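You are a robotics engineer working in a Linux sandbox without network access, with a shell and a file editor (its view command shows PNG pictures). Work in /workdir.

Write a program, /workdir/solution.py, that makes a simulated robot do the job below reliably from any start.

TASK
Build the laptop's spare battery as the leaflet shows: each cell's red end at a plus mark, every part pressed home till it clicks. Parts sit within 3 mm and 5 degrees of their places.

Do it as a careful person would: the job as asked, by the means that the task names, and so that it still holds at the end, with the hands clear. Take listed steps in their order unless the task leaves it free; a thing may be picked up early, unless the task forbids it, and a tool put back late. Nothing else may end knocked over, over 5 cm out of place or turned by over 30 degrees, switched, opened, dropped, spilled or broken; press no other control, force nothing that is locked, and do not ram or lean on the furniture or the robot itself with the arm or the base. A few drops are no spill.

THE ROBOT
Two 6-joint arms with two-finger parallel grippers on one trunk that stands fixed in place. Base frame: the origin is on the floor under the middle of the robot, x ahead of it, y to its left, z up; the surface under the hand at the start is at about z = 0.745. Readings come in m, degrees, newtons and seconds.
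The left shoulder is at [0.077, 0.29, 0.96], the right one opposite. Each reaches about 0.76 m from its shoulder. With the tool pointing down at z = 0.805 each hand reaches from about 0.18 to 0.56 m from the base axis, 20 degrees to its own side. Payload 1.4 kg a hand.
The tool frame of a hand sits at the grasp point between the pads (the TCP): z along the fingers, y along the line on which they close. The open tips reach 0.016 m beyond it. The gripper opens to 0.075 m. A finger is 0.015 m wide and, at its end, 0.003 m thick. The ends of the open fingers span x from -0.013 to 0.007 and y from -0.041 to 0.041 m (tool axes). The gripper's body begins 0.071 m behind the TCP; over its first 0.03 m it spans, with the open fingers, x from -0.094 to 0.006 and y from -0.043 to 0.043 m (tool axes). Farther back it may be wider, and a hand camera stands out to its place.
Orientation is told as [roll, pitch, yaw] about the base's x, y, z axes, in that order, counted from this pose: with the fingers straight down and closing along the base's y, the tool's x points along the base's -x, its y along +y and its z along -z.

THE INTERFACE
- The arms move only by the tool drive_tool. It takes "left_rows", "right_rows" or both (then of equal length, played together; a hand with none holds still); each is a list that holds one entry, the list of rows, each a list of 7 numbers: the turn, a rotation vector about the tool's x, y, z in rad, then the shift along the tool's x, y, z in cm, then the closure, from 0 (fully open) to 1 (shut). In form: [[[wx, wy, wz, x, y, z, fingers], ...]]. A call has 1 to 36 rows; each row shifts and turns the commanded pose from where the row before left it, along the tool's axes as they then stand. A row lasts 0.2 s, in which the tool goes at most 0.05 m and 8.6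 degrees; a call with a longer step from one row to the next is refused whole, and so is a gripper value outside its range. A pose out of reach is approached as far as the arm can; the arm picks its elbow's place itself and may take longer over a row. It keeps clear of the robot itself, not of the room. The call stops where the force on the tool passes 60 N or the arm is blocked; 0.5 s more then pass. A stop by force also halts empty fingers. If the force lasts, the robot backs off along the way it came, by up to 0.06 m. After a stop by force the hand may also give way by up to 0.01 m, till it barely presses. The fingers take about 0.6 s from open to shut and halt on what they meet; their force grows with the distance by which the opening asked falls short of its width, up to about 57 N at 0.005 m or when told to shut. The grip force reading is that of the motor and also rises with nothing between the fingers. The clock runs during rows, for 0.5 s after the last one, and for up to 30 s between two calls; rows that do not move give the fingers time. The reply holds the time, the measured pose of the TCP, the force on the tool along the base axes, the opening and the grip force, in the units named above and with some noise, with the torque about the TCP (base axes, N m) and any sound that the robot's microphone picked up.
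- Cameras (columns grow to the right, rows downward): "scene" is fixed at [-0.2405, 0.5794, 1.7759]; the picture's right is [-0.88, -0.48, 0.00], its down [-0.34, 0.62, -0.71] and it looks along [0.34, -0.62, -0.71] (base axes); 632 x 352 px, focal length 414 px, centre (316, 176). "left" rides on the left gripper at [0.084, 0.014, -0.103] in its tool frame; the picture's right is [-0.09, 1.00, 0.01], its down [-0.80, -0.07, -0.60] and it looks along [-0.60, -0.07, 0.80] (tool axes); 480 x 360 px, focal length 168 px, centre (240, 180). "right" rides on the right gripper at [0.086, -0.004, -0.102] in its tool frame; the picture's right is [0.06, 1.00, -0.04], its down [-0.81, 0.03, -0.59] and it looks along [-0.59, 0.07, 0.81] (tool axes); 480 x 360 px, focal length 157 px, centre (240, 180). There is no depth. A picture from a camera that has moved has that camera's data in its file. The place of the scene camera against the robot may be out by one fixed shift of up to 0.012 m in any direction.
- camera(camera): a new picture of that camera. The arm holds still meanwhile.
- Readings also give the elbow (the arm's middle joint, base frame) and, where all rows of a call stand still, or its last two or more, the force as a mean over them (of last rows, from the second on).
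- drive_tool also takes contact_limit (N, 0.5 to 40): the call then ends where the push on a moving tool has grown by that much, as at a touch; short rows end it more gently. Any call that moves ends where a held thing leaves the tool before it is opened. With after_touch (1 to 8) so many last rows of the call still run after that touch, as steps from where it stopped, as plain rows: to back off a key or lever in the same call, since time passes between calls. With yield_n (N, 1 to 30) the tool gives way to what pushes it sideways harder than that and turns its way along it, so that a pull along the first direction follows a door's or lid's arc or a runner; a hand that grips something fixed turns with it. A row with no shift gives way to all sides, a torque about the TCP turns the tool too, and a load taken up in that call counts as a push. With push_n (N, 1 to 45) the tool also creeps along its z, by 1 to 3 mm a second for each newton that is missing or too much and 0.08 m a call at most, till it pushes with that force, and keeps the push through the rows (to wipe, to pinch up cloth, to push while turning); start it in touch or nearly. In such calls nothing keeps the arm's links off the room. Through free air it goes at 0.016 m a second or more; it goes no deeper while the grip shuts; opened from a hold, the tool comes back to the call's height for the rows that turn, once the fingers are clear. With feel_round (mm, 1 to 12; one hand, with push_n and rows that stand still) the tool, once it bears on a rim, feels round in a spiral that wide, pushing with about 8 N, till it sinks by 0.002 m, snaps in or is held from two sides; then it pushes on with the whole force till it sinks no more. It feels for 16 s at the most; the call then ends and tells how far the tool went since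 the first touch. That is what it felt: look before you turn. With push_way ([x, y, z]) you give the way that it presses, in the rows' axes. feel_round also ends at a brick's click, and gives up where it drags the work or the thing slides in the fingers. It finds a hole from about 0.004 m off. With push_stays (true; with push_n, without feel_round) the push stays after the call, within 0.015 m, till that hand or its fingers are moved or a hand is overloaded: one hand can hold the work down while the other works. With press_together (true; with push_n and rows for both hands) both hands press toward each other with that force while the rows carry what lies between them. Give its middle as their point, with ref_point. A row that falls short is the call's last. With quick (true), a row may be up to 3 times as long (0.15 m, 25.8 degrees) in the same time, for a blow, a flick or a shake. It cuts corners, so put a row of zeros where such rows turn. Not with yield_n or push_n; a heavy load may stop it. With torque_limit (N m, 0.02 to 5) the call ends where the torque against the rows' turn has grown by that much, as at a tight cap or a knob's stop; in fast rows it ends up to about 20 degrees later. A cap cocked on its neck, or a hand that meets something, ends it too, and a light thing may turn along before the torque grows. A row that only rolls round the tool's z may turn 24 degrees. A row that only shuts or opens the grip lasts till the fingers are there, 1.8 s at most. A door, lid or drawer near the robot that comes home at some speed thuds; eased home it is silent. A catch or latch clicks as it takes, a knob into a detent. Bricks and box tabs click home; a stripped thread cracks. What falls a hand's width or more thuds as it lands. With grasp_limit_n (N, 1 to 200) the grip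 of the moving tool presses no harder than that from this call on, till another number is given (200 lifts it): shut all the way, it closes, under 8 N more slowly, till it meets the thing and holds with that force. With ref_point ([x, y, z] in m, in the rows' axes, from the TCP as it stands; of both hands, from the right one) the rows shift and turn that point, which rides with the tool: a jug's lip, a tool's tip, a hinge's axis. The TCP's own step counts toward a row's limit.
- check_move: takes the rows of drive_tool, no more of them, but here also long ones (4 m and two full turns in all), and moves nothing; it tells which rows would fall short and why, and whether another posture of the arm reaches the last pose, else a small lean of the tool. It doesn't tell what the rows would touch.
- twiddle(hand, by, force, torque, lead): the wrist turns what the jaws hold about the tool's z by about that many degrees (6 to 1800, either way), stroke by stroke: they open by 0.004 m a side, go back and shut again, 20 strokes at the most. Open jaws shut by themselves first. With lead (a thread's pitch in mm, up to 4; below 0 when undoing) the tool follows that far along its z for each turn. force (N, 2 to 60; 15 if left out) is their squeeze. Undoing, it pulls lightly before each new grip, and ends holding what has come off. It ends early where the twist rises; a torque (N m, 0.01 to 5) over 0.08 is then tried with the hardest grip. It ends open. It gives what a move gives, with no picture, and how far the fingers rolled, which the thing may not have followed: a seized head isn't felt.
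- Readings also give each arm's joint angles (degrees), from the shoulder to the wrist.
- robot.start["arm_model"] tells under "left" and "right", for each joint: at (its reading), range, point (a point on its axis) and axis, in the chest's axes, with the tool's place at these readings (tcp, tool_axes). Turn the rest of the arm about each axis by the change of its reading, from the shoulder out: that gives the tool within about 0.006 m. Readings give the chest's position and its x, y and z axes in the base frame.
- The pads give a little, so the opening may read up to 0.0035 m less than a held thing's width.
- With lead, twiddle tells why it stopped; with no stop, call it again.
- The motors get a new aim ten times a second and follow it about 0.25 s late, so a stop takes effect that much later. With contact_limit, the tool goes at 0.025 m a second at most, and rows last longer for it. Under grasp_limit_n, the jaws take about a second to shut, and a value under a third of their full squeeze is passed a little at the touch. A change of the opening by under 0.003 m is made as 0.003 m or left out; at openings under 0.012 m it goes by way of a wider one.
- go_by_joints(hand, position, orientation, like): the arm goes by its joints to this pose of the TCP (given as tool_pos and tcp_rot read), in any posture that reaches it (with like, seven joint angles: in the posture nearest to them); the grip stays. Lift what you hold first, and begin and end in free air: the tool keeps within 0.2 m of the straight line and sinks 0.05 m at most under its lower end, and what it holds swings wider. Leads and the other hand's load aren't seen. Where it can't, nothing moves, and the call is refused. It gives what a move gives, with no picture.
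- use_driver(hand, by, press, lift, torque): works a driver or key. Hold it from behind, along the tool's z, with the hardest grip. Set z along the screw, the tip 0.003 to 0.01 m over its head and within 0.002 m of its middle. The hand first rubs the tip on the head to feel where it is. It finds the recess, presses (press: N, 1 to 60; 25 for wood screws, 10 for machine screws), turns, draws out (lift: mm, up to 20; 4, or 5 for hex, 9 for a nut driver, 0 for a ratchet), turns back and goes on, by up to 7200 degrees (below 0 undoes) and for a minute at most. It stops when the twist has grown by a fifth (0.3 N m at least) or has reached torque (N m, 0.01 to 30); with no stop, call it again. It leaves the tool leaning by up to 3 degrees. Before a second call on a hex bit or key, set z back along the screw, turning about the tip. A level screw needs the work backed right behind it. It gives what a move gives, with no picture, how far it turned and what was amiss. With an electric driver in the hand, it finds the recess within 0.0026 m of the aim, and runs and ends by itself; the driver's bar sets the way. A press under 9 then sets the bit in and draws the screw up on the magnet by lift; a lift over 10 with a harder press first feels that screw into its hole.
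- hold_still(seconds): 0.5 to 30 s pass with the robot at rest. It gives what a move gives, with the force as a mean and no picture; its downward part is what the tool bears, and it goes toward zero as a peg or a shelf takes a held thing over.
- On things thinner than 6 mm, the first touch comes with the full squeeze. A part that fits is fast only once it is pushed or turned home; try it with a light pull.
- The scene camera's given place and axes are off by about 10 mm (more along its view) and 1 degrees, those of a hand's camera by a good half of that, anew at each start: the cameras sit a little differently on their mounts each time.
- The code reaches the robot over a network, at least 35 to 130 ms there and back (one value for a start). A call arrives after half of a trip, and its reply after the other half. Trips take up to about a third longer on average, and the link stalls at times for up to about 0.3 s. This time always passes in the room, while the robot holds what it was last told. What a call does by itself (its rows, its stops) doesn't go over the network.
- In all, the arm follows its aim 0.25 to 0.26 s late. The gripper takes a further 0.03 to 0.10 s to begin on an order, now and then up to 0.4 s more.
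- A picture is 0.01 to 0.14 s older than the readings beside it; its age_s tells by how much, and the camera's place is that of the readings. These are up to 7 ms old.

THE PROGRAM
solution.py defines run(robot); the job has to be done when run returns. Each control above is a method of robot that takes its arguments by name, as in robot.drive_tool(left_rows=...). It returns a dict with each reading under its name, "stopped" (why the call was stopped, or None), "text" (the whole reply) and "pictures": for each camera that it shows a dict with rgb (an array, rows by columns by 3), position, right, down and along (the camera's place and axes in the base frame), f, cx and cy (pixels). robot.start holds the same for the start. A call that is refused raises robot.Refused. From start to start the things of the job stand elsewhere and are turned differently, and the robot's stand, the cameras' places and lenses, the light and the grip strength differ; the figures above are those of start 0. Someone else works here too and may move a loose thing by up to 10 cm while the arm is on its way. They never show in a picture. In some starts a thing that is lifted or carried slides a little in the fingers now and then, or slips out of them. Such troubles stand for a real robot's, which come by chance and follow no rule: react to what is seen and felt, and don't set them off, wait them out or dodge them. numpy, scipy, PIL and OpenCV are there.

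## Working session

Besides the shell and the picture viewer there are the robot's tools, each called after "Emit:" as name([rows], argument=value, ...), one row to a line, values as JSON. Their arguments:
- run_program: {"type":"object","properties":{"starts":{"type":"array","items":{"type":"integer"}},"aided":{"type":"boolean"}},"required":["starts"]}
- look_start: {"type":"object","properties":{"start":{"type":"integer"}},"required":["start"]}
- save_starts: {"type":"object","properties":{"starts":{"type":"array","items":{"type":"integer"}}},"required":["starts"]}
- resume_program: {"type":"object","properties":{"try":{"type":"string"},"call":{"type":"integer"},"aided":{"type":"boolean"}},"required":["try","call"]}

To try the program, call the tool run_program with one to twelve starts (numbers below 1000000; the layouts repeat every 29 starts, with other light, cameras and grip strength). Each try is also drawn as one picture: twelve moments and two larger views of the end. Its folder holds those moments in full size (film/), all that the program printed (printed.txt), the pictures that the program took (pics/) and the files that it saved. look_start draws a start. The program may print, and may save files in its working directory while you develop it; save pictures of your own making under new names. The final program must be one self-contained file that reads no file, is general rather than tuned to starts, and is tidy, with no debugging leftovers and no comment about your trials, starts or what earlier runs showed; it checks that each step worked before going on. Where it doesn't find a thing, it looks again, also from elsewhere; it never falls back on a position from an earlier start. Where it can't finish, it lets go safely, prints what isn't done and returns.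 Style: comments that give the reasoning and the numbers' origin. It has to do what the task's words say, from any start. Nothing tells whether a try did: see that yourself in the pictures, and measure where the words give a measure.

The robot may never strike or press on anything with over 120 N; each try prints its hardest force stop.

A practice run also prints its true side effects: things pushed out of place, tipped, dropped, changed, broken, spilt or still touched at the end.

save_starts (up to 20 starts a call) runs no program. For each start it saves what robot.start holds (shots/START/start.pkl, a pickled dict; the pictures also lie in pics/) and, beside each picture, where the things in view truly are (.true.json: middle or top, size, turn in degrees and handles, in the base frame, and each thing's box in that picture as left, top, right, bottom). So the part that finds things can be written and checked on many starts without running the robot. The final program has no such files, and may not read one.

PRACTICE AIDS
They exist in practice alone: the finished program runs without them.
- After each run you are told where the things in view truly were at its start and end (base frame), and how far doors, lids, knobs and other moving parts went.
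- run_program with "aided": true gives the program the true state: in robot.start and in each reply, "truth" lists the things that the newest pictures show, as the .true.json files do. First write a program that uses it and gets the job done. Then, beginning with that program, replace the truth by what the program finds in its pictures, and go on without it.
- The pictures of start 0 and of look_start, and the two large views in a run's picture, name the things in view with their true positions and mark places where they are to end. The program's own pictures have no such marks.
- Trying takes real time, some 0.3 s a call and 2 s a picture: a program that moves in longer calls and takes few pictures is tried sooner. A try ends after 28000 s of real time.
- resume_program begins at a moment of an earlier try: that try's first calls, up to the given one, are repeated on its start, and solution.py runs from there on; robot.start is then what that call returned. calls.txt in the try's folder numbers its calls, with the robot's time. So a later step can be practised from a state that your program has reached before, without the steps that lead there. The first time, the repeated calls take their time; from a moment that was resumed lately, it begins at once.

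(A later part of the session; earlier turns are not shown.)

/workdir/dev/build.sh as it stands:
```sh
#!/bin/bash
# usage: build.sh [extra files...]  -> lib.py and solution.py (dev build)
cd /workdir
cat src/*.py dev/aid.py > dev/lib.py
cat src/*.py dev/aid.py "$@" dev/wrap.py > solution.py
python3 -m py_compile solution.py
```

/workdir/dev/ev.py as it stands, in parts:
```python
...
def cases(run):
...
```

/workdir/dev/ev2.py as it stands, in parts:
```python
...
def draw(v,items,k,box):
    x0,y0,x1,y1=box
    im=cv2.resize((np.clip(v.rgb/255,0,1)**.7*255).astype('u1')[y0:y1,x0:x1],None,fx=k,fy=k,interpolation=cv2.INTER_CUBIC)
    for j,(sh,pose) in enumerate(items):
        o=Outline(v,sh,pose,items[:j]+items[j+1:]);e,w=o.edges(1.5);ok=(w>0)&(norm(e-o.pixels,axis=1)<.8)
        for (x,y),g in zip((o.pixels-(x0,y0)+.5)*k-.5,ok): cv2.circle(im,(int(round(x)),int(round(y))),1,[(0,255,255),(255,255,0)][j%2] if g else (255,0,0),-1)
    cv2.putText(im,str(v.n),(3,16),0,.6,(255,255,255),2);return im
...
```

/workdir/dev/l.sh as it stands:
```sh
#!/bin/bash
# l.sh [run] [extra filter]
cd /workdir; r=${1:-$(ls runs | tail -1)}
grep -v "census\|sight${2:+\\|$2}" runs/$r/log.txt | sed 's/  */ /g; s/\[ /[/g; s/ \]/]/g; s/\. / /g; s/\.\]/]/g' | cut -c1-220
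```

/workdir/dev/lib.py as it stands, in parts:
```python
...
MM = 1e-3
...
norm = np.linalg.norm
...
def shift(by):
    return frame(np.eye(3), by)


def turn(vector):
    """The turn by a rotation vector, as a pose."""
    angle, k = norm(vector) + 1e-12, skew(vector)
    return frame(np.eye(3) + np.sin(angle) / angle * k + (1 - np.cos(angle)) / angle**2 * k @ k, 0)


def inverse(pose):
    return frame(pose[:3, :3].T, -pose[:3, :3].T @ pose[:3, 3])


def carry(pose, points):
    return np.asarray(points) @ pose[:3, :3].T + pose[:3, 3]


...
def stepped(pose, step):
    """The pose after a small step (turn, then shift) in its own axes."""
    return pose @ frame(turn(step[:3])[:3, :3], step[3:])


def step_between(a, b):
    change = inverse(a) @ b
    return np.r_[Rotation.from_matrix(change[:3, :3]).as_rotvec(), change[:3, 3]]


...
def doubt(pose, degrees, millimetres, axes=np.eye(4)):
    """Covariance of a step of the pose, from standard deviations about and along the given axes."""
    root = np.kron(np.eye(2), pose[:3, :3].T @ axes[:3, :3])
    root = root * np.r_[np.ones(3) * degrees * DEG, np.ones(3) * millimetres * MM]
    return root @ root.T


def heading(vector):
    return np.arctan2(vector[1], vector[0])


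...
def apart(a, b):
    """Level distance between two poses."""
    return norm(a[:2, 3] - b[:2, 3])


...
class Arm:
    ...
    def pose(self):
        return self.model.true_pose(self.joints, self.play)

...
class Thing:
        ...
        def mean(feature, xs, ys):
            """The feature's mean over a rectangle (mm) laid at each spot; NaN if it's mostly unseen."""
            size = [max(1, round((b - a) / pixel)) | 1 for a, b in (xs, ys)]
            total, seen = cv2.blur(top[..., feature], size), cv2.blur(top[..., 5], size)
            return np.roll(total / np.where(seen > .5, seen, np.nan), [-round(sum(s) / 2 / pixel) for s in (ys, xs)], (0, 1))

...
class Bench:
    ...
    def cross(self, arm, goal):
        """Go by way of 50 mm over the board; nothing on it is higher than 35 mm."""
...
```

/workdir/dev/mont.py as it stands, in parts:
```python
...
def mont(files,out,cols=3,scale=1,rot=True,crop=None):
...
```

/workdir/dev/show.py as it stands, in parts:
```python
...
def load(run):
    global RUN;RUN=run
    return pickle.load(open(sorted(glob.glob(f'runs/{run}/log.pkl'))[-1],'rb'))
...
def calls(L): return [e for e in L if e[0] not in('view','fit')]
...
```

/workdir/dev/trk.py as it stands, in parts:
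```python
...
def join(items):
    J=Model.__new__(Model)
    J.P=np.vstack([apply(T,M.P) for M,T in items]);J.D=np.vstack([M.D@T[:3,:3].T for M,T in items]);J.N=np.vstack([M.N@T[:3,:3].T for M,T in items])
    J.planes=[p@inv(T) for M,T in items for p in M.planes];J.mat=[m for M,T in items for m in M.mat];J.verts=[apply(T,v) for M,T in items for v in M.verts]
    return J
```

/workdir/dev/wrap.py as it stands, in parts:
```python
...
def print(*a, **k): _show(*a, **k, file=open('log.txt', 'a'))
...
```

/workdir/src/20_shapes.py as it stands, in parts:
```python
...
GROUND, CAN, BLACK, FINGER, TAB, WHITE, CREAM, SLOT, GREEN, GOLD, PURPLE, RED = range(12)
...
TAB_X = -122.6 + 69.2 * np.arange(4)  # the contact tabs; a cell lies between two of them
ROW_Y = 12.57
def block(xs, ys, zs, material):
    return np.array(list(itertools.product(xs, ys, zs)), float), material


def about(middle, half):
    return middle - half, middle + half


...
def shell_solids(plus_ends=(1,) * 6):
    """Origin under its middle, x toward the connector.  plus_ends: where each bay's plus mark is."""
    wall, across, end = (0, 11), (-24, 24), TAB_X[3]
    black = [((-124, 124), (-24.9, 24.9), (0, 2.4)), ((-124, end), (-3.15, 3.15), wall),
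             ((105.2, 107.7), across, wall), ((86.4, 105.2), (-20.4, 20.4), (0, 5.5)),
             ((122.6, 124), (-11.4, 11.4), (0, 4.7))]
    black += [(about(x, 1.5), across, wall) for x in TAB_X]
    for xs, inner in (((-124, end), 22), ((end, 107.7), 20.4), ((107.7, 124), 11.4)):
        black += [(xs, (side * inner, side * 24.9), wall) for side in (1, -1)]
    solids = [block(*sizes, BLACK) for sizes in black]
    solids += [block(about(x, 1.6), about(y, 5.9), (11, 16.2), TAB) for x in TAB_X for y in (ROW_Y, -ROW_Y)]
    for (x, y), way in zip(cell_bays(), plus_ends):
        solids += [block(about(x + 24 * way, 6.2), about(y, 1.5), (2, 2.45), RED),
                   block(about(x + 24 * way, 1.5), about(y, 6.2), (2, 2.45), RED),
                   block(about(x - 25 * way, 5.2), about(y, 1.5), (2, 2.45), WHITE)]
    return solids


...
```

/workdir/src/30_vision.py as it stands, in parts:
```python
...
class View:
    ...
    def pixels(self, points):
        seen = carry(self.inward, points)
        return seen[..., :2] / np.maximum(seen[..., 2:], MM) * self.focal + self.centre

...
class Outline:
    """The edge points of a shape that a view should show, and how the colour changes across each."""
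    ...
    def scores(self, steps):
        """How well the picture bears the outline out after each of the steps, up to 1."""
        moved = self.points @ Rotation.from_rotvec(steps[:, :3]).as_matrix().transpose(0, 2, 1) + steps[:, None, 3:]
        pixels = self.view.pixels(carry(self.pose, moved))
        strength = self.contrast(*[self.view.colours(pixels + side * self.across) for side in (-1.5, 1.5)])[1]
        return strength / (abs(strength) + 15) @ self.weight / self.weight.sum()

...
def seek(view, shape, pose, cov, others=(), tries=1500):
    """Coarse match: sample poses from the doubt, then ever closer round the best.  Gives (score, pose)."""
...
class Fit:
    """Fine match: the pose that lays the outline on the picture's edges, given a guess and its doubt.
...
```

View /workdir/v/a.png

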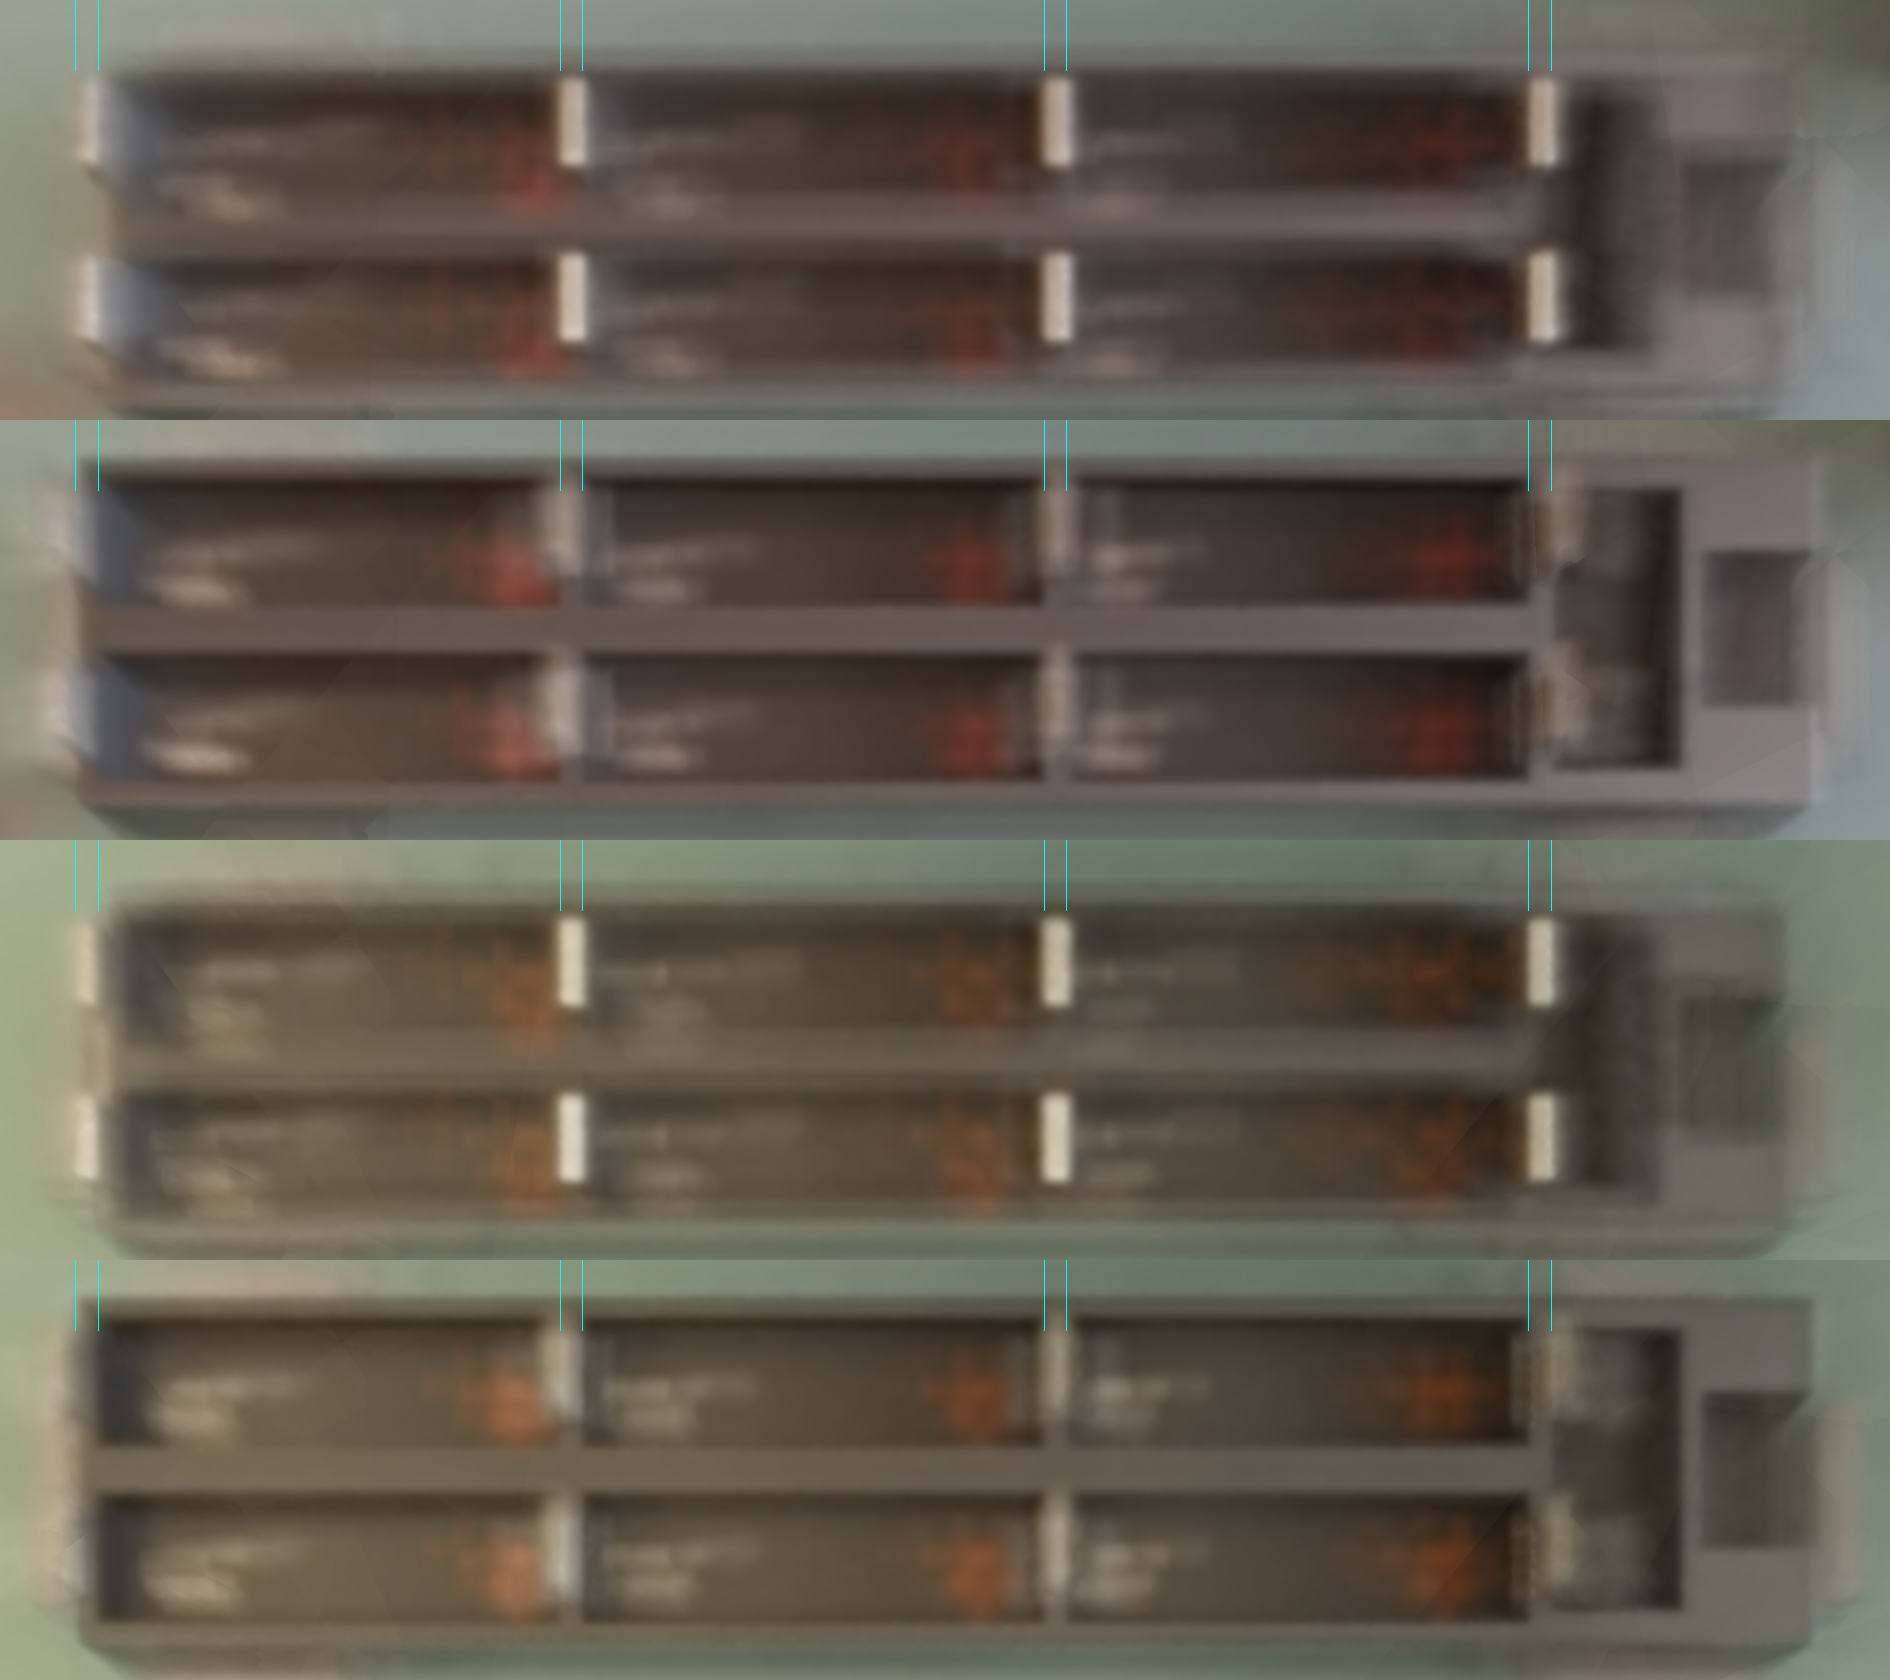

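```bash
cd /workdir && python3 - <<'E'
from dev.ed import *
sub('src/20_shapes.py',"""    solids = [block(*sizes, BLACK) for sizes in black]
    solids += [block(about(x, 1.6), about(y, 5.9), (11, 16.2), TAB) for x in TAB_X for y in (ROW_Y, -ROW_Y)]
""","""    solids = [block(*sizes, BLACK) for sizes in black]
    for x, y in itertools.product(TAB_X, (ROW_Y, -ROW_Y)):  # a tab's sides mirror the dark floor
        solids += [block(about(x, 1.5), about(y, 6), (11, 15.4), BLACK), block(about(x, 1.6), about(y, 6), (15.4, 16.2), TAB)]
""")
E
dev/build.sh && python3 -m dev.ev 022_start1 023_start1 024_start1 && python3 -m dev.ev2 022_start1:22,84,190,276 024_start1:$(python3 - <<'E'
from dev.ev import *
print(','.join(str(c[0]) for c in list(cases('024_start1'))[::4]))
E
)
```

```text
022_start1 ('cell', 'left') 36 median [1.3 0.2 0.3 8.6 8.7] sd [0.8 0.6 0.8] out 6
022_start1 ('cell', 'right') 6 median [2.  0.3 1.  8.  9. ] sd [1.2 0.4 0.5] out 1
023_start1 ('cell', 'left') 6 median [-0.4  0.  -0.3  8.4  7.1] sd [0.4 0.4 0.2] out 0
023_start1 ('guard board', 'right') 12 median [-0.4  0.   0.4  8.3  6.4] sd [1.1 0.6 0.7] out 1
024_start1 ('guard board', 'right') 42 median [-0.4 -0.2  0.1  8.1  6.2] sd [2.6 1.1 1.1] out 10
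22 [-0.55  0.59 -1.1 ] [ 0.05 -0.28  0.05  0.52 -0.49  1.71] [ 0.    0.84  0.   -0.21  0.    0.22]
84 [ 3.16 -0.35  0.31] [-0.07 -0.31 -0.01 -3.16  0.19 -0.52] [-0.01 -0.09 -0.09 -0.19 -0.11 -0.31]
190 [2.01 0.01 1.32] [ 0.   -0.15  0.06 -1.8  -0.01 -1.  ] [ 0.01  0.87 -0.03  0.05  0.04  0.44]
276 [-1.5  -0.34  1.44] [ 0.03 -0.48  0.17  1.83  0.65 -1.04] [ 0.    0.51 -0.05  0.11  0.06 -0.27]
26 [ 0.13 -0.07  0.95] [ 0.02 -0.27  0.11  0.07 -0.02 -1.33] [ 0.09  0.03  0.01 -0.02  0.07  0.07]
107 [-0.55 -1.26 -1.16] [-0.1  -0.1   0.28  0.58  0.56  1.16] [-0.12 -0.45 -0.02 -0.01 -0.19  0.17]
227 [ 2.03 -0.01  0.81] [ 0.05 -0.29  0.65 -1.93 -1.07 -1.3 ] [ 0.01  0.17  0.03 -0.08  0.02  0.01]
333 [-0.42 -0.53 -0.33] [-0.1  -0.2   0.59  0.31 -0.48 -0.16] [ 0.05 -0.02 -0.01 -0.2   0.04 -0.16]
```

View /workdir/v/a.png

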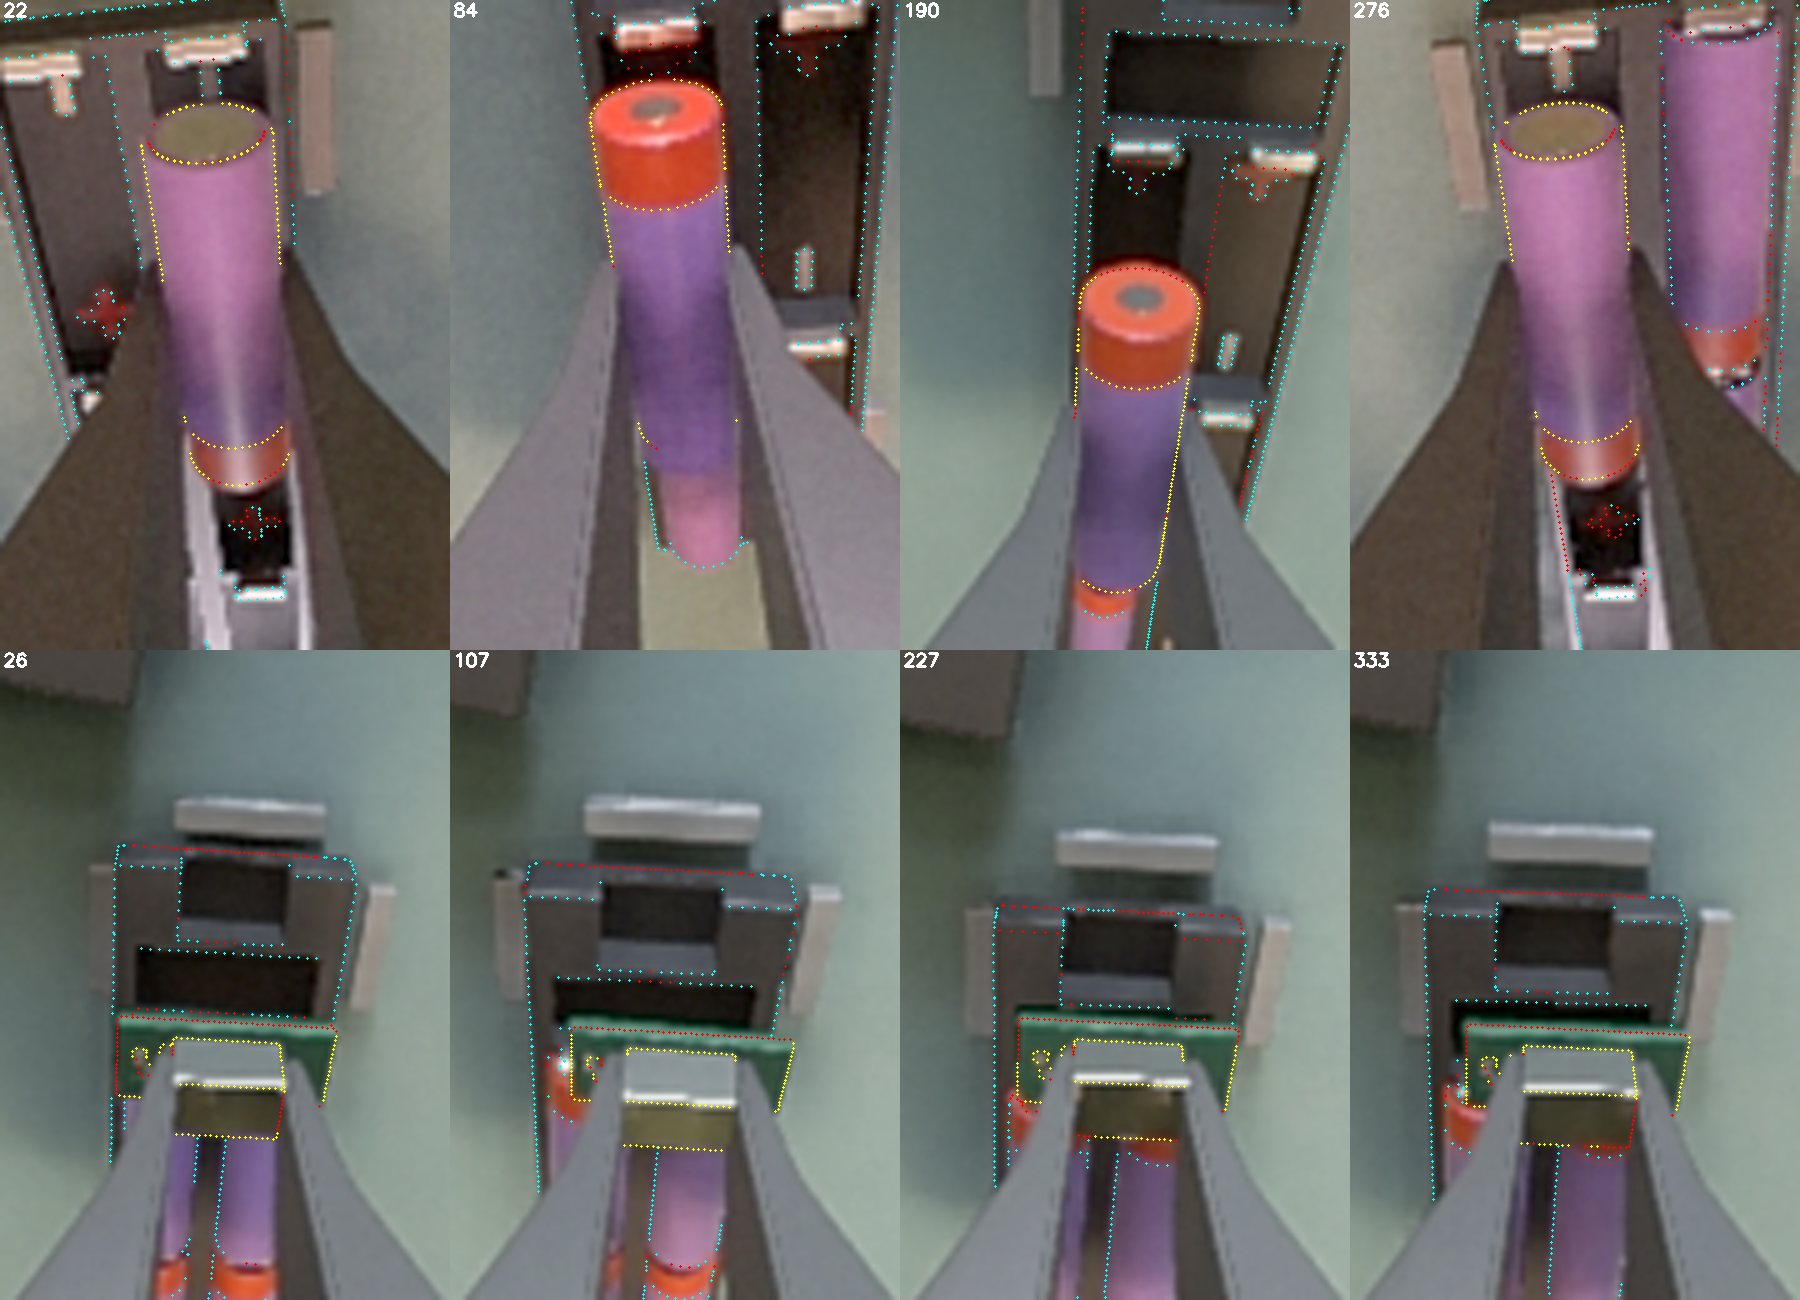

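```bash
cd /workdir && cat > dev/ev3.py <<'E'
from dev.ev import *
import dev.lib as B
def mk(g,lum):
    def contrast(self,before,after):
        f=lambda d,c:np.where(self.signed,(d*c).sum(-1),.6*norm(d,axis=-1))
        lv=f(after-before,self.change)
        return f(255*((after/255)**g-(before/255)**g),self.change),lv*160/((after+before).mean(-1)+30)
    return contrast
C=[c for run in ('022_start1','023_start1','024_start1') for c in cases(run)]
for g in (1,1.6,2.2):
    B.Outline.contrast=mk(g,0);R={}
    for n,k,v,j,sh,ps,held,P,rel in C:
        hf=Fit(v,ps,held,doubt(held,(.5,2,.5),(2,.5,2),v.tool),[(sh,P)]);o=[(ps,hf.pose)];cov=doubt(P,.5,2)
        f=Fit(v,sh,P,cov,o,reaches=(3,2,1.5));e=(carry(inverse(f.pose),hf.pose[:3,3])-rel)/MM
        e=turn(-heading(P[:3,:3].T@np.cross(v.tool[:3,1],-Z))*Z)[:3,:3]@e
        R.setdefault((k,v.arm.side,int(np.sign(P[:3,0]@v.tool[:3,0]))),[]).append([*e,f.share*10,hf.share*10,(hf.pose-held)[2,3]/MM,(f.pose-j.jig)[2,3]/MM])
    for k,r in R.items():
        r=np.array(r);print(g,k,len(r),'median',np.median(r,0).round(1),'sd',r.std(0).round(1))
E
python3 -m dev.ev3
```

```text
1 ('cell', 'left', -1) 10 median [ 1.1  0.4  0.2  8.4  7.8  0.3 27.4] sd [0.5 0.5 0.7 0.4 0.7 0.4 0.4]
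1 ('cell', 'left', 1) 4 median [ 0.3 -0.5 -0.2  8.8  9.6 -0.9 27.8] sd [1.2 0.3 0.5 0.9 0.1 0.3 0.4]
1 ('cell', 'right', 1) 2 median [ 1.2  0.3  0.8  7.1  9.1  0.2 27.7] sd [1.2 0.2 0.8 1.1 0.4 0.7 0.3]
1 ('guard board', 'right', 1) 18 median [-0.6 -0.3 -0.1  8.2  6.1 -0.3 27.2] sd [0.6 0.5 0.6 0.3 0.5 0.3 0.4]
1.6 ('cell', 'left', -1) 10 median [ 0.9  0.4  0.2  7.6  8.1  0.4 27.5] sd [0.3 0.5 0.7 0.6 0.7 0.4 0.4]
1.6 ('cell', 'left', 1) 4 median [-0.2 -0.5 -0.8  8.7  9.6 -1.1 28. ] sd [0.9 0.3 0.6 0.9 0.1 0.1 0.3]
1.6 ('cell', 'right', 1) 2 median [ 0.4  0.1  0.2  7.1  9.  -0.1 28. ] sd [1.3 0.2 0.8 0.9 0.2 0.7 0.2]
1.6 ('guard board', 'right', 1) 18 median [-0.9 -0.3 -0.5  8.   6.6 -0.2 27.5] sd [0.7 0.5 0.6 0.3 0.6 0.3 0.4]
2.2 ('cell', 'left', -1) 10 median [ 0.6  0.4  0.1  7.1  8.   0.4 27.7] sd [0.4 0.5 0.8 0.8 0.9 0.5 0.4]
2.2 ('cell', 'left', 1) 4 median [-0.6 -0.5 -1.2  8.5  9.4 -1.2 28.2] sd [1.1 0.3 0.6 0.8 0.2 0.1 0.4]
2.2 ('cell', 'right', 1) 2 median [ 0.2  0.1 -0.   7.1  8.3 -0.1 28.3] sd [1.2 0.2 0.7 0.7 0.2 0.6 0.2]
2.2 ('guard board', 'right', 1) 18 median [-0.9 -0.3 -0.4  7.3  6.3  0.1 27.7] sd [0.7 0.4 0.6 0.4 0.5 0.3 0.4]
```

```bash
cd /workdir && cat > dev/ev3.py <<'E'
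from dev.ev import *
import time
C=[c for run in ('022_start1','023_start1','024_start1') for c in cases(run)]
R={};rg=np.random.default_rng(0)
for n,k,v,j,sh,ps,held,P,rel in C:
    hf=Fit(v,ps,held,doubt(held,(.5,2,.5),(1,.5,1),v.tool),[(sh,P)]);o=[(ps,hf.pose)]
    f0=Fit(v,sh,P,doubt(P,.5,2),o,reaches=(3,2,1.5));P=f0.pose
    cov=doubt(P,(.3,.3,.7),(2.5,2,.7))
    for i in range(4):
        g=stepped(P,np.linalg.cholesky(cov)@rg.normal(size=6))
        s=seek(v,sh,g,cov,o)[1]
        fs=[Fit(v,sh,g,cov,o),Fit(v,sh,g,cov,o,s),Fit(v,sh,g,cov,o,s,(2,1.5,1.5))]
        fs.append(max(fs[:2],key=lambda f:f.share));fs.append(max(fs[:3:2],key=lambda f:f.share))
        R.setdefault(k,[]).append([apart(f.pose@shift(rel),P@shift(rel))/MM for f in fs])
for k,r in R.items():
    r=np.array(r);print(k,len(r),'median',np.median(r,0).round(1),'out',(r>1).sum(0),(r>2).sum(0))
E
time python3 -m dev.ev3
```

```text
cell 64 median [0.3 0.2 0.2 0.2 0.2] out [18 11 11 11 11] [15 11 11 11 11]
guard board 72 median [0.3 0.3 0.3 0.3 0.3] out [ 7  9 15  2  3] [ 6  6 11  2  2]
real	0m47.931s
user	0m48.003s
sys	0m0.152s
```

```bash
cd /workdir && cat > dev/ev3.py <<'E'
from dev.ev import *
from dev.ev2 import draw
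C=[c for run in ('022_start1',) for c in cases(run)]
ims=[]
for n,k,v,j,sh,ps,held,P,rel in C:
    hf=Fit(v,ps,held,doubt(held,(.5,2,.5),(1,.5,1),v.tool),[(sh,P)]);o=[(ps,hf.pose)]
    f0=Fit(v,sh,P,doubt(P,.5,2),o,reaches=(3,2,1.5));ol=Outline(v,sh,f0.pose,o)
    st=np.zeros((13,6));st[:,3]=np.arange(-6,7)*MM
    s=ol.scores(st);print(n,int(np.sign(P[:3,0]@v.tool[:3,0])),step_between(P,f0.pose)[3:]/MM,((s-s.max())*100).round().astype(int))
    if n in (84,276,190,329): ims.append(draw(v,[(sh,f0.pose),*o],3,(160,0,320,260)))
mont(ims,'v/a.png',4,1,rot=False)
E
time python3 -m dev.ev3
```

```text
19 -1 [ 0.27 -0.24  1.95] [-37 -36 -30 -20 -19  -5   0  -2 -29 -50 -56 -55 -46]
22 -1 [ 0.53 -0.49  1.7 ] [-43 -43 -32 -23 -24  -4   0  -3 -25 -50 -57 -60 -52]
81 1 [1.37 0.54 0.58] [-25 -11   0   0  -7 -11 -13 -17 -25 -30 -29 -27 -29]
84 1 [-0.23  0.22 -0.38] [-27 -24 -11  -1   0  -4  -7 -10 -13 -18 -26 -28 -27]
119 1 [-0.75 -0.08 -1.09] [-27 -32 -32 -32 -24  -5   0  -3 -17 -26 -32 -32 -32]
122 1 [-1.66  0.73 -0.71] [-27 -32 -34 -33 -25  -5   0  -3 -19 -23 -26 -30 -32]
190 1 [-1.69  0.   -0.92] [-27 -25 -20 -15 -12  -5   0  -2  -9  -8 -11 -13 -18]
193 1 [-0.34 -0.46 -0.42] [-19 -10  -3   0  -4  -7  -5  -9 -10 -15 -20 -24 -25]
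273 -1 [ 2.09  0.32 -0.26] [-33 -36 -30 -25 -15  -5   0  -3 -30 -46 -52 -45 -45]
276 -1 [ 1.83  0.66 -1.05] [-30 -33 -27 -18 -16  -6   0  -3 -24 -42 -49 -46 -41]
326 -1 [1.52 0.41 0.47] [-23 -23 -23 -21 -14  -6  -1   0  -6 -18 -25 -26 -26]
329 -1 [1.64 0.87 0.25] [-21 -22 -22 -20 -16  -6  -1   0  -7 -18 -24 -26 -26]
377 -1 [ 0.76  0.97 -0.1 ] [-19 -20 -20 -19 -15  -7   0  -1  -7 -17 -21 -23 -23]
380 -1 [ 1.1   0.39 -1.13] [-23 -23 -23 -22 -18  -8  -2   0  -7 -18 -23 -25 -26]
real	0m4.048s
user	0m3.884s
sys	0m0.152s
```

View /workdir/v/a.png

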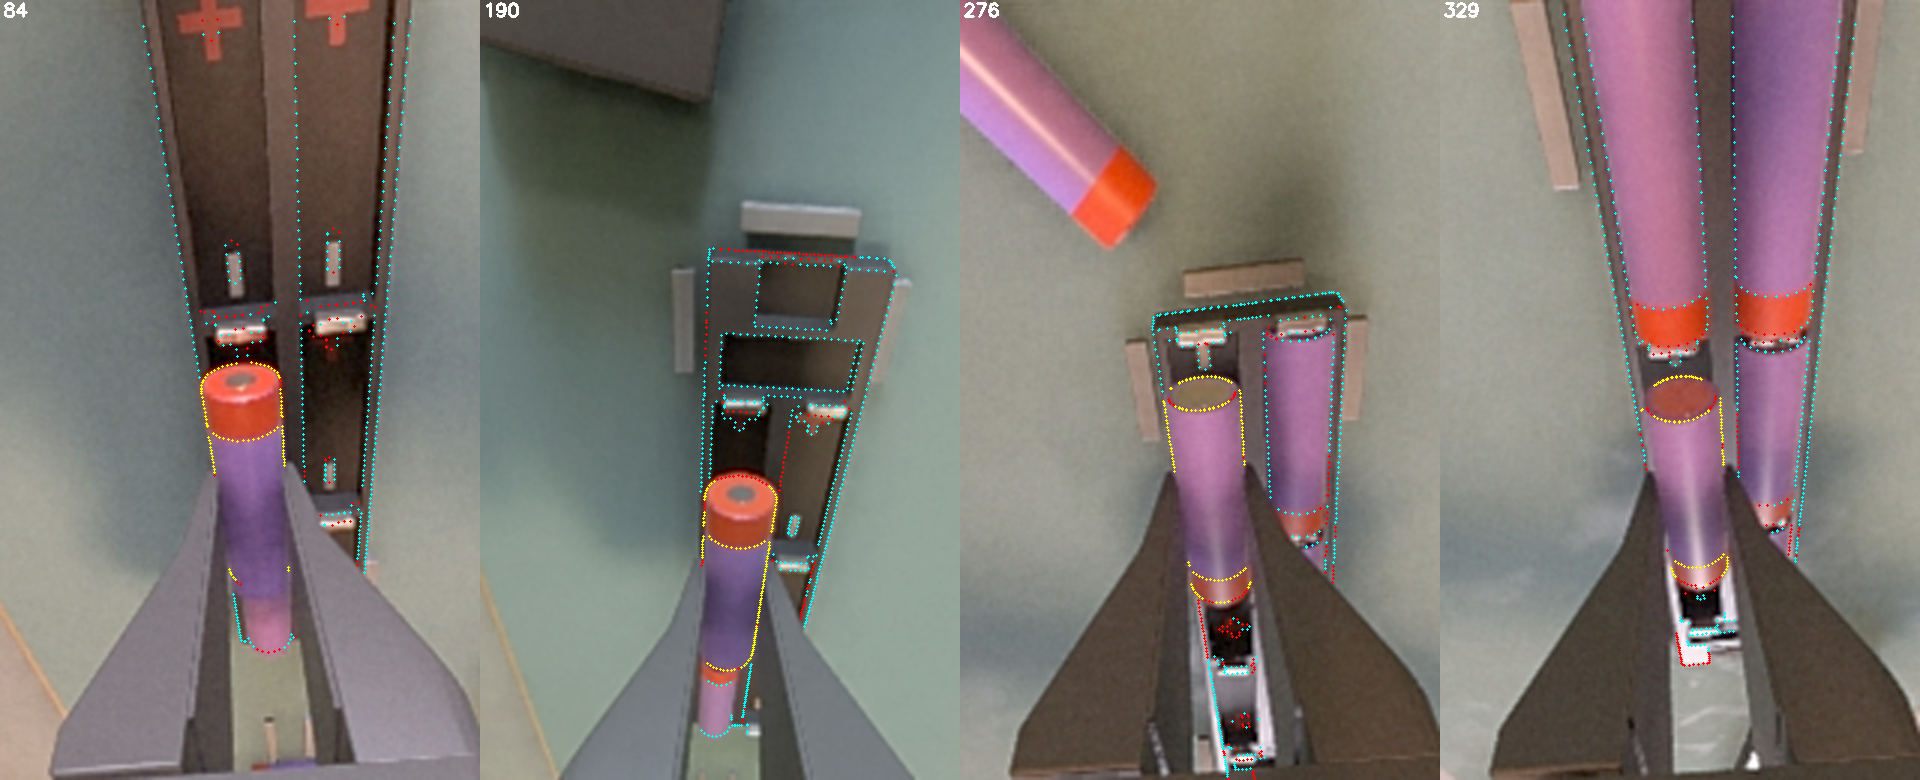

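```bash
cd /workdir && cat > dev/ev4.py <<'E'
from dev.ev import *
for n,k,v,j,sh,ps,held,P,rel in cases('022_start1'):
    if n!=84: continue
    print(j.plus_ends,v.focal,v.centre,v.pixels(carry(P,np.array([[74.4,12.5,2.4],[25.4,12.5,2.4],[68,12.5,2.4]])*j.unit)))
    o=Outline(v,sh,P,[(ps,held)]);print(o.pixels[o.pixels[:,1]<22].round())
E
python3 -m dev.ev4
```

```text
[1 1 1 1 1 1] 194.8 [239.5 179.5] [[229.11  -1.56]
 [237.71  86.79]
 [230.52  12.92]]
[[258.   6.]
 [258.  11.]
 [258.  16.]
 [258.  20.]
 [210.  22.]
 [209.  17.]
 [208.  13.]
 [208.   8.]
 [292.   7.]
 [291.  11.]
 [291.  16.]
 [291.  20.]
 [296.  20.]
 [296.  15.]
 [296.  11.]
 [297.   6.]
 [232.   5.]
 [233.  10.]
 [230.  13.]
 [228.  11.]
 [227.   6.]
 [270.   5.]
 [275.   4.]
 [272.   7.]
 [270.   5.]]
```

```bash
cd /workdir && dev/l.sh 022_start1 " watch" | grep -v "held\|grip" | sed -n 1,48p | cut -c1-170; python3 - <<'E'
from dev.ev import *
L=load('022_start1');C=calls(L)
for n in (81,84,119,122): print(n,C[n][2]['pictures']['left'].get('age_s'),[ (t['name'],t['centre'],t['size']) for t in C[n][2]['truth'] if t['name']=='battery shell'])
E
```

```text
===== cell call 0 t 120
PLAN cell 3.0 3.0 left [0 1 0] -0.14 0 0 False
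 z 7.77
 over [0 0.2 0.1 -0.2 -0.4 13.4] TRUE [0 -1.4 12.4] yaw 0 tilt 2 sh 758 0
 low [0.3 0 0.1 -0.1 0.2 6.5] [1.8 -1.6 5.2] [-11.4 4.1 3.1] TRUE [-1 -1.5 7.4] yaw 0 tilt 2 sh 758 0
 p10 [0.5 -0.1 0.1 0.1 0.5 5.8] [0.6 -0.6 9.8] TRUE [-1 -1.5 7.4] yaw 0 tilt 1 sh 758 0
 lies cell [0.7 0.9 0.6 -0.5 0.2 7.2] TRUE [-0.8 -0 7.4] yaw -1 tilt 2 sh 758 0
 press [0 0 0] 10 [-3.6 1.7 6.9] [-0.4 -0.1 0 -0.8 0.5 -2.5] TRUE [-0.8 -0 2.4] yaw -1 tilt 1 sh 758 0
 [56] ['heard: snap']
 press [0 0 0] 20 [-3 1 15.8] [-0.9 0.5 -0.4 0.6 1.6 1.4] TRUE [-0.8 -0 0.4] yaw -1 tilt 1 sh 758 0
 lies cell [-0.1 -0.7 0.8 0.2 0.4 -1.4] TRUE [-0.8 1 0.4] yaw -1 tilt 0 sh 758 0
===== cell call 62 t 0
PLAN cell 4.49 4.29 left [0 -1 0] 0.11 0 0 False
 z 7.79
 over [0 0.1 -0.1 0.5 0.1 16.2] TRUE [-1.2 0.3 15.4] yaw 0 tilt 11 sh 758 0
 low [0 0 0.1 0.5 -0.3 10.9] [3 -1.9 1.4] [-5.8 10.6 3.2] TRUE [-2.1 -0.7 10.4] yaw 0 tilt 12 sh 758 0
 p5 [-0.1 0 0.1 0.7 0 10] [-0.7 0.3 5.9] [-2.4 19.8 2.3] TRUE [-2.1 0.3 10.4] yaw 0 tilt 12 sh 758 0
 p10 [0.2 -0.5 0 0.7 -0.1 8.1] [-1.5 0.3 8.7] TRUE [-1.1 -0.7 9.4] yaw 0 tilt 12 sh 758 0
 lies cell [-0.4 10.1 0.4 1.5 -0.3 10.5] TRUE [-0.2 0.4 7.4] yaw 0 tilt 18 sh 758 0
TROUBLE the cell lies askew
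 lies cell [-0.4 10.1 0.4 1.5 -0.3 10.5] TRUE [-0.2 0.4 7.4] yaw 0 tilt 18 sh 758 0
PLAN cell 7.5 7.02 left [0 -1 0] 0.44 0 0 False
 z 22.5
 over [-0.1 0.1 0 0.6 -1.3 13.3] TRUE [-1.2 0.3 12.4] yaw 0 tilt 14 sh 758 0
 low [0.3 -0.6 -0.1 1 0.9 6] [-0.3 -0.1 5.4] [0.5 6.1 -4.9] TRUE [-0.2 1.4 6.4] yaw 0 tilt 14 sh 758 0
 p10 [0.3 -0.6 -0.1 1.3 0.8 4.1] [-2.7 1.3 9.5] TRUE [-0.2 0.4 5.4] yaw 0 tilt 14 sh 758 0
 lies cell [0.1 4.8 0 0.5 0.1 7.1] TRUE [-0.2 0.4 5.4] yaw 0 tilt 12 sh 758 0
 press [0 0 0] 10 [-0.7 1.2 4.4] [0.4 0 0.3 -0.2 -0.8 -1.9] TRUE [-0.2 0.4 2.4] yaw -1 tilt 13 sh 758 0
 [155] ['heard: snap']
 press [0 0 0] 20 [-4 4.5 16.8] [0.4 0.7 0.7 1.9 -1.3 2.4] TRUE [0.8 0.4 0.4] yaw -1 tilt 19 sh 758 0
 lies cell [0.1 0.2 -0.5 0 0.2 0.8] TRUE [-0.4 0.1 0.4] yaw 0 tilt 19 sh 758 0
===== cell call 161 t 0
PLAN cell 7.63 3.56 right [0 -1 0] -10.09 20 0 False
 z 9.95
 over [-0.1 0.4 0.1 -1.1 0.2 14.3] TRUE [-1.5 -0.3 15.4] yaw -1 tilt 27 sh 758 0
 low [-0.1 0 -0.1 0.2 0.5 6.3] [0.6 -0.7 2.7] [-1.9 -1.2 1] TRUE [-0.5 -0.3 7.4] yaw -1 tilt 27 sh 758 0
 p10 [0 0.1 -0.1 0.1 0.5 4] [-1.4 -1.3 7.5] TRUE [-0.5 -0.3 6.4] yaw -1 tilt 27 sh 758 0
 lies cell [-0.2 3.2 -1.1 -2.4 0.1 6.7] TRUE [-0.7 0.6 6.4] yaw -1 tilt 26 sh 758 0
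 press [0 0 0] 10 [0.3 0.5 8.6] [0.4 -0.1 0.1 -2 -1.6 -3] TRUE [-0.7 0.6 5.4] yaw -1 tilt 27 sh 758 0
 press [0 0 0] 20 [-2.2 -0.6 14.2] [0.8 0.2 0.3 -0.7 -2.5 -0.4] TRUE [-0.7 0.6 5.4] yaw -1 tilt 26 sh 758 0
 lies cell [-0.1 5.3 -0.8 -1.5 0.1 6.3] TRUE [-0.7 0.6 5.4] yaw -1 tilt 26 sh 758 0
 press [20.7 0 0] 10 [2 1.4 8] [0.6 0.1 0 -1.3 -1.9 0] TRUE [-0.7 0.6 5.4] yaw -1 tilt 26 sh 758 0
 press [20.7 0 0] 20 [-3.6 0.3 15.8] [1.2 0.6 0 -0.5 -1.9 3.2] TRUE [-0.5 -0.3 4.4] yaw -1 tilt 22 sh 758 0
 lies cell [-0.8 6.9 -0.3 -1.5 -0.1 5.6] TRUE [-0.5 -0.3 5.4] yaw -1 tilt 21 sh 758 0
 press [-20.7 0 0] 10 [0.5 1.4 8.5] [0.3 0 0.3 -0.7 -0.4 -3.6] TRUE [-0.5 -0.3 4.4] yaw -1 tilt 21 sh 758 0
 [250] ['heard: snap']
 press [-20.7 0 0] 20 [-2.6 -2 13.8] [0.9 -0.2 0.5 0.2 -0.5 4.9] TRUE [0.5 -0.2 0.4] yaw -1 tilt 18 sh 758 0
 lies cell [0.4 0.5 -0.4 -2.2 0 0.7] TRUE [0.5 -0.2 0.4] yaw -1 tilt 17 sh 758 0
81 0.034 [('battery shell', [0.484, 0.005, 0.758], [0.232, 0.047, 0.016])]
84 0.053 [('battery shell', [0.484, 0.005, 0.758], [0.232, 0.047, 0.016])]
119 0.055 [('battery shell', [0.483, 0.007, 0.758], [0.232, 0.047, 0.016])]
122 0.028 [('battery shell', [0.483, 0.007, 0.758], [0.232, 0.047, 0.016])]
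```

```bash
cd /workdir && cat dev/tr.py dev/wrap.py; cat dev/c.py
```

```text
import json,glob
from dev.show import *
def truth(s):
    T=[]
    for f in glob.glob(f'shots/{s}/pics/*true.json'):
        for t in json.load(open(f))['things']:
            if not any(u['name']==t['name'] and u['centre']==t['centre'] for u in T): T.append(t)
    return T
if __name__=='__main__':
    D={}
    for s in range(20):
        T=truth(s);sh=[t for t in T if 'shell' in t['name']][0];W=shift(sh['centre'])@turn(sh['yaw']*DEG*Z)
        for t in T: D.setdefault(t['name'],[]).append([*carry(inverse(W),t['centre'])[:2]*1e3,(t['yaw']-sh['yaw']+180)%360-180,t['tilt'],t['size'][0]/sh['size'][0]*248])
        l=[t for t in T if 'lid' in t['name']][0]
        print(s,sh['centre'],sh['size'][0],sh['foot_top_z'][0],sh['tilt'],'lid',l['foot_top_z'],l['tilt'],l['yaw'],len(T))
    for k,v in D.items(): print(k,np.min(v,0),np.max(v,0))


# ======== development wrapper
import pickle, time, traceback, builtins
np.set_printoptions(suppress=True, linewidth=200)
_LOG = []
_show = builtins.print
def print(*a, **k): _show(*a, **k, file=open('log.txt', 'a'))
class _Proxy:
    def __init__(s, r): s.r = r; s.start = r.start; s.Refused = r.Refused; s.n = 0; s.last = r.start; _LOG.append(('start', {}, r.start))
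    def __getattr__(s, name):
        def call(**k):
            r = getattr(s.r, name)(**k); s.n += 1; _LOG.append((name, k, r)); s.last = r
            ex = [l for l in r['text'].split('\n') if l and not l.startswith(('left_', 'right_', 'time', 'chest', 'stops so far')) and 'allow a turn' not in l]
            if ex and name != 'camera': print('   [%d]' % s.n, ex)
            return r
        return call
_look = Arm.look
def _look2(s):
    v = _look(s); v.n = s.robot.n; _LOG.append(('view', dict(n=v.n, side=s.side, joints=v.joints, play=v.play, opening=s.opening, errors=s.model.errors.copy()), None)); return v
Arm.look = _look2
_fit = Fit.__init__
def _fit2(s, view, shape, guess, cov, others=(), *a, **k):
    _fit(s, view, shape, guess, cov, others, *a, **k)
    _LOG.append(('fit', dict(n=getattr(view, 'n', -1), size=(shape.high - shape.low) / shape.scale, scale=shape.scale, guess=guess, cov=cov, pose=s.pose, share=s.share, camera=view.camera, tool=view.tool, others=[((o.high - o.low) / o.scale, p) for o, p in others]), None))
Fit.__init__ = _fit2
_run = globals().get('experiment', run)
def run(robot):
    global ROBOT
    t = time.process_time(); ROBOT = _Proxy(robot)
    try: _run(ROBOT)
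    except Exception: print(traceback.format_exc()); _show(traceback.format_exc()[-400:])
    finally: pickle.dump(_LOG, open('log.pkl', 'wb')); print('cpu', round(time.process_time() - t))
from dev.show import *
C=calls(load(sys.argv[1]))
for n in range(int(sys.argv[2]),min(len(C),int(sys.argv[3])+1)):
    e=C[n];r=e[2]
    if e[0]=='drive_tool':
        k=list(e[1]);s=k[0][:-5];rows=np.array(e[1][k[0]][0]);p=np.array(r[s+'_tool_pos'])
        T=[t for t in r.get('truth',[]) if t['name'].split()[-1] in('cell','connector','lid') or t['name']=='guard board'];t=min(T,key=lambda t:norm(t['centre']-p)) if T else None
        print(n,s[0],{a:e[1][a] for a in k[1:]} or '',len(rows),(rows.sum(0)[3:6]*10).round(1),r['time'],(p*1e3).round(1),r[s+'_tcp_rot'],r[s+'_grip_width'],r[s+'_contact_force'],t and (t['centre'],t['yaw'],t['tilt']))
```

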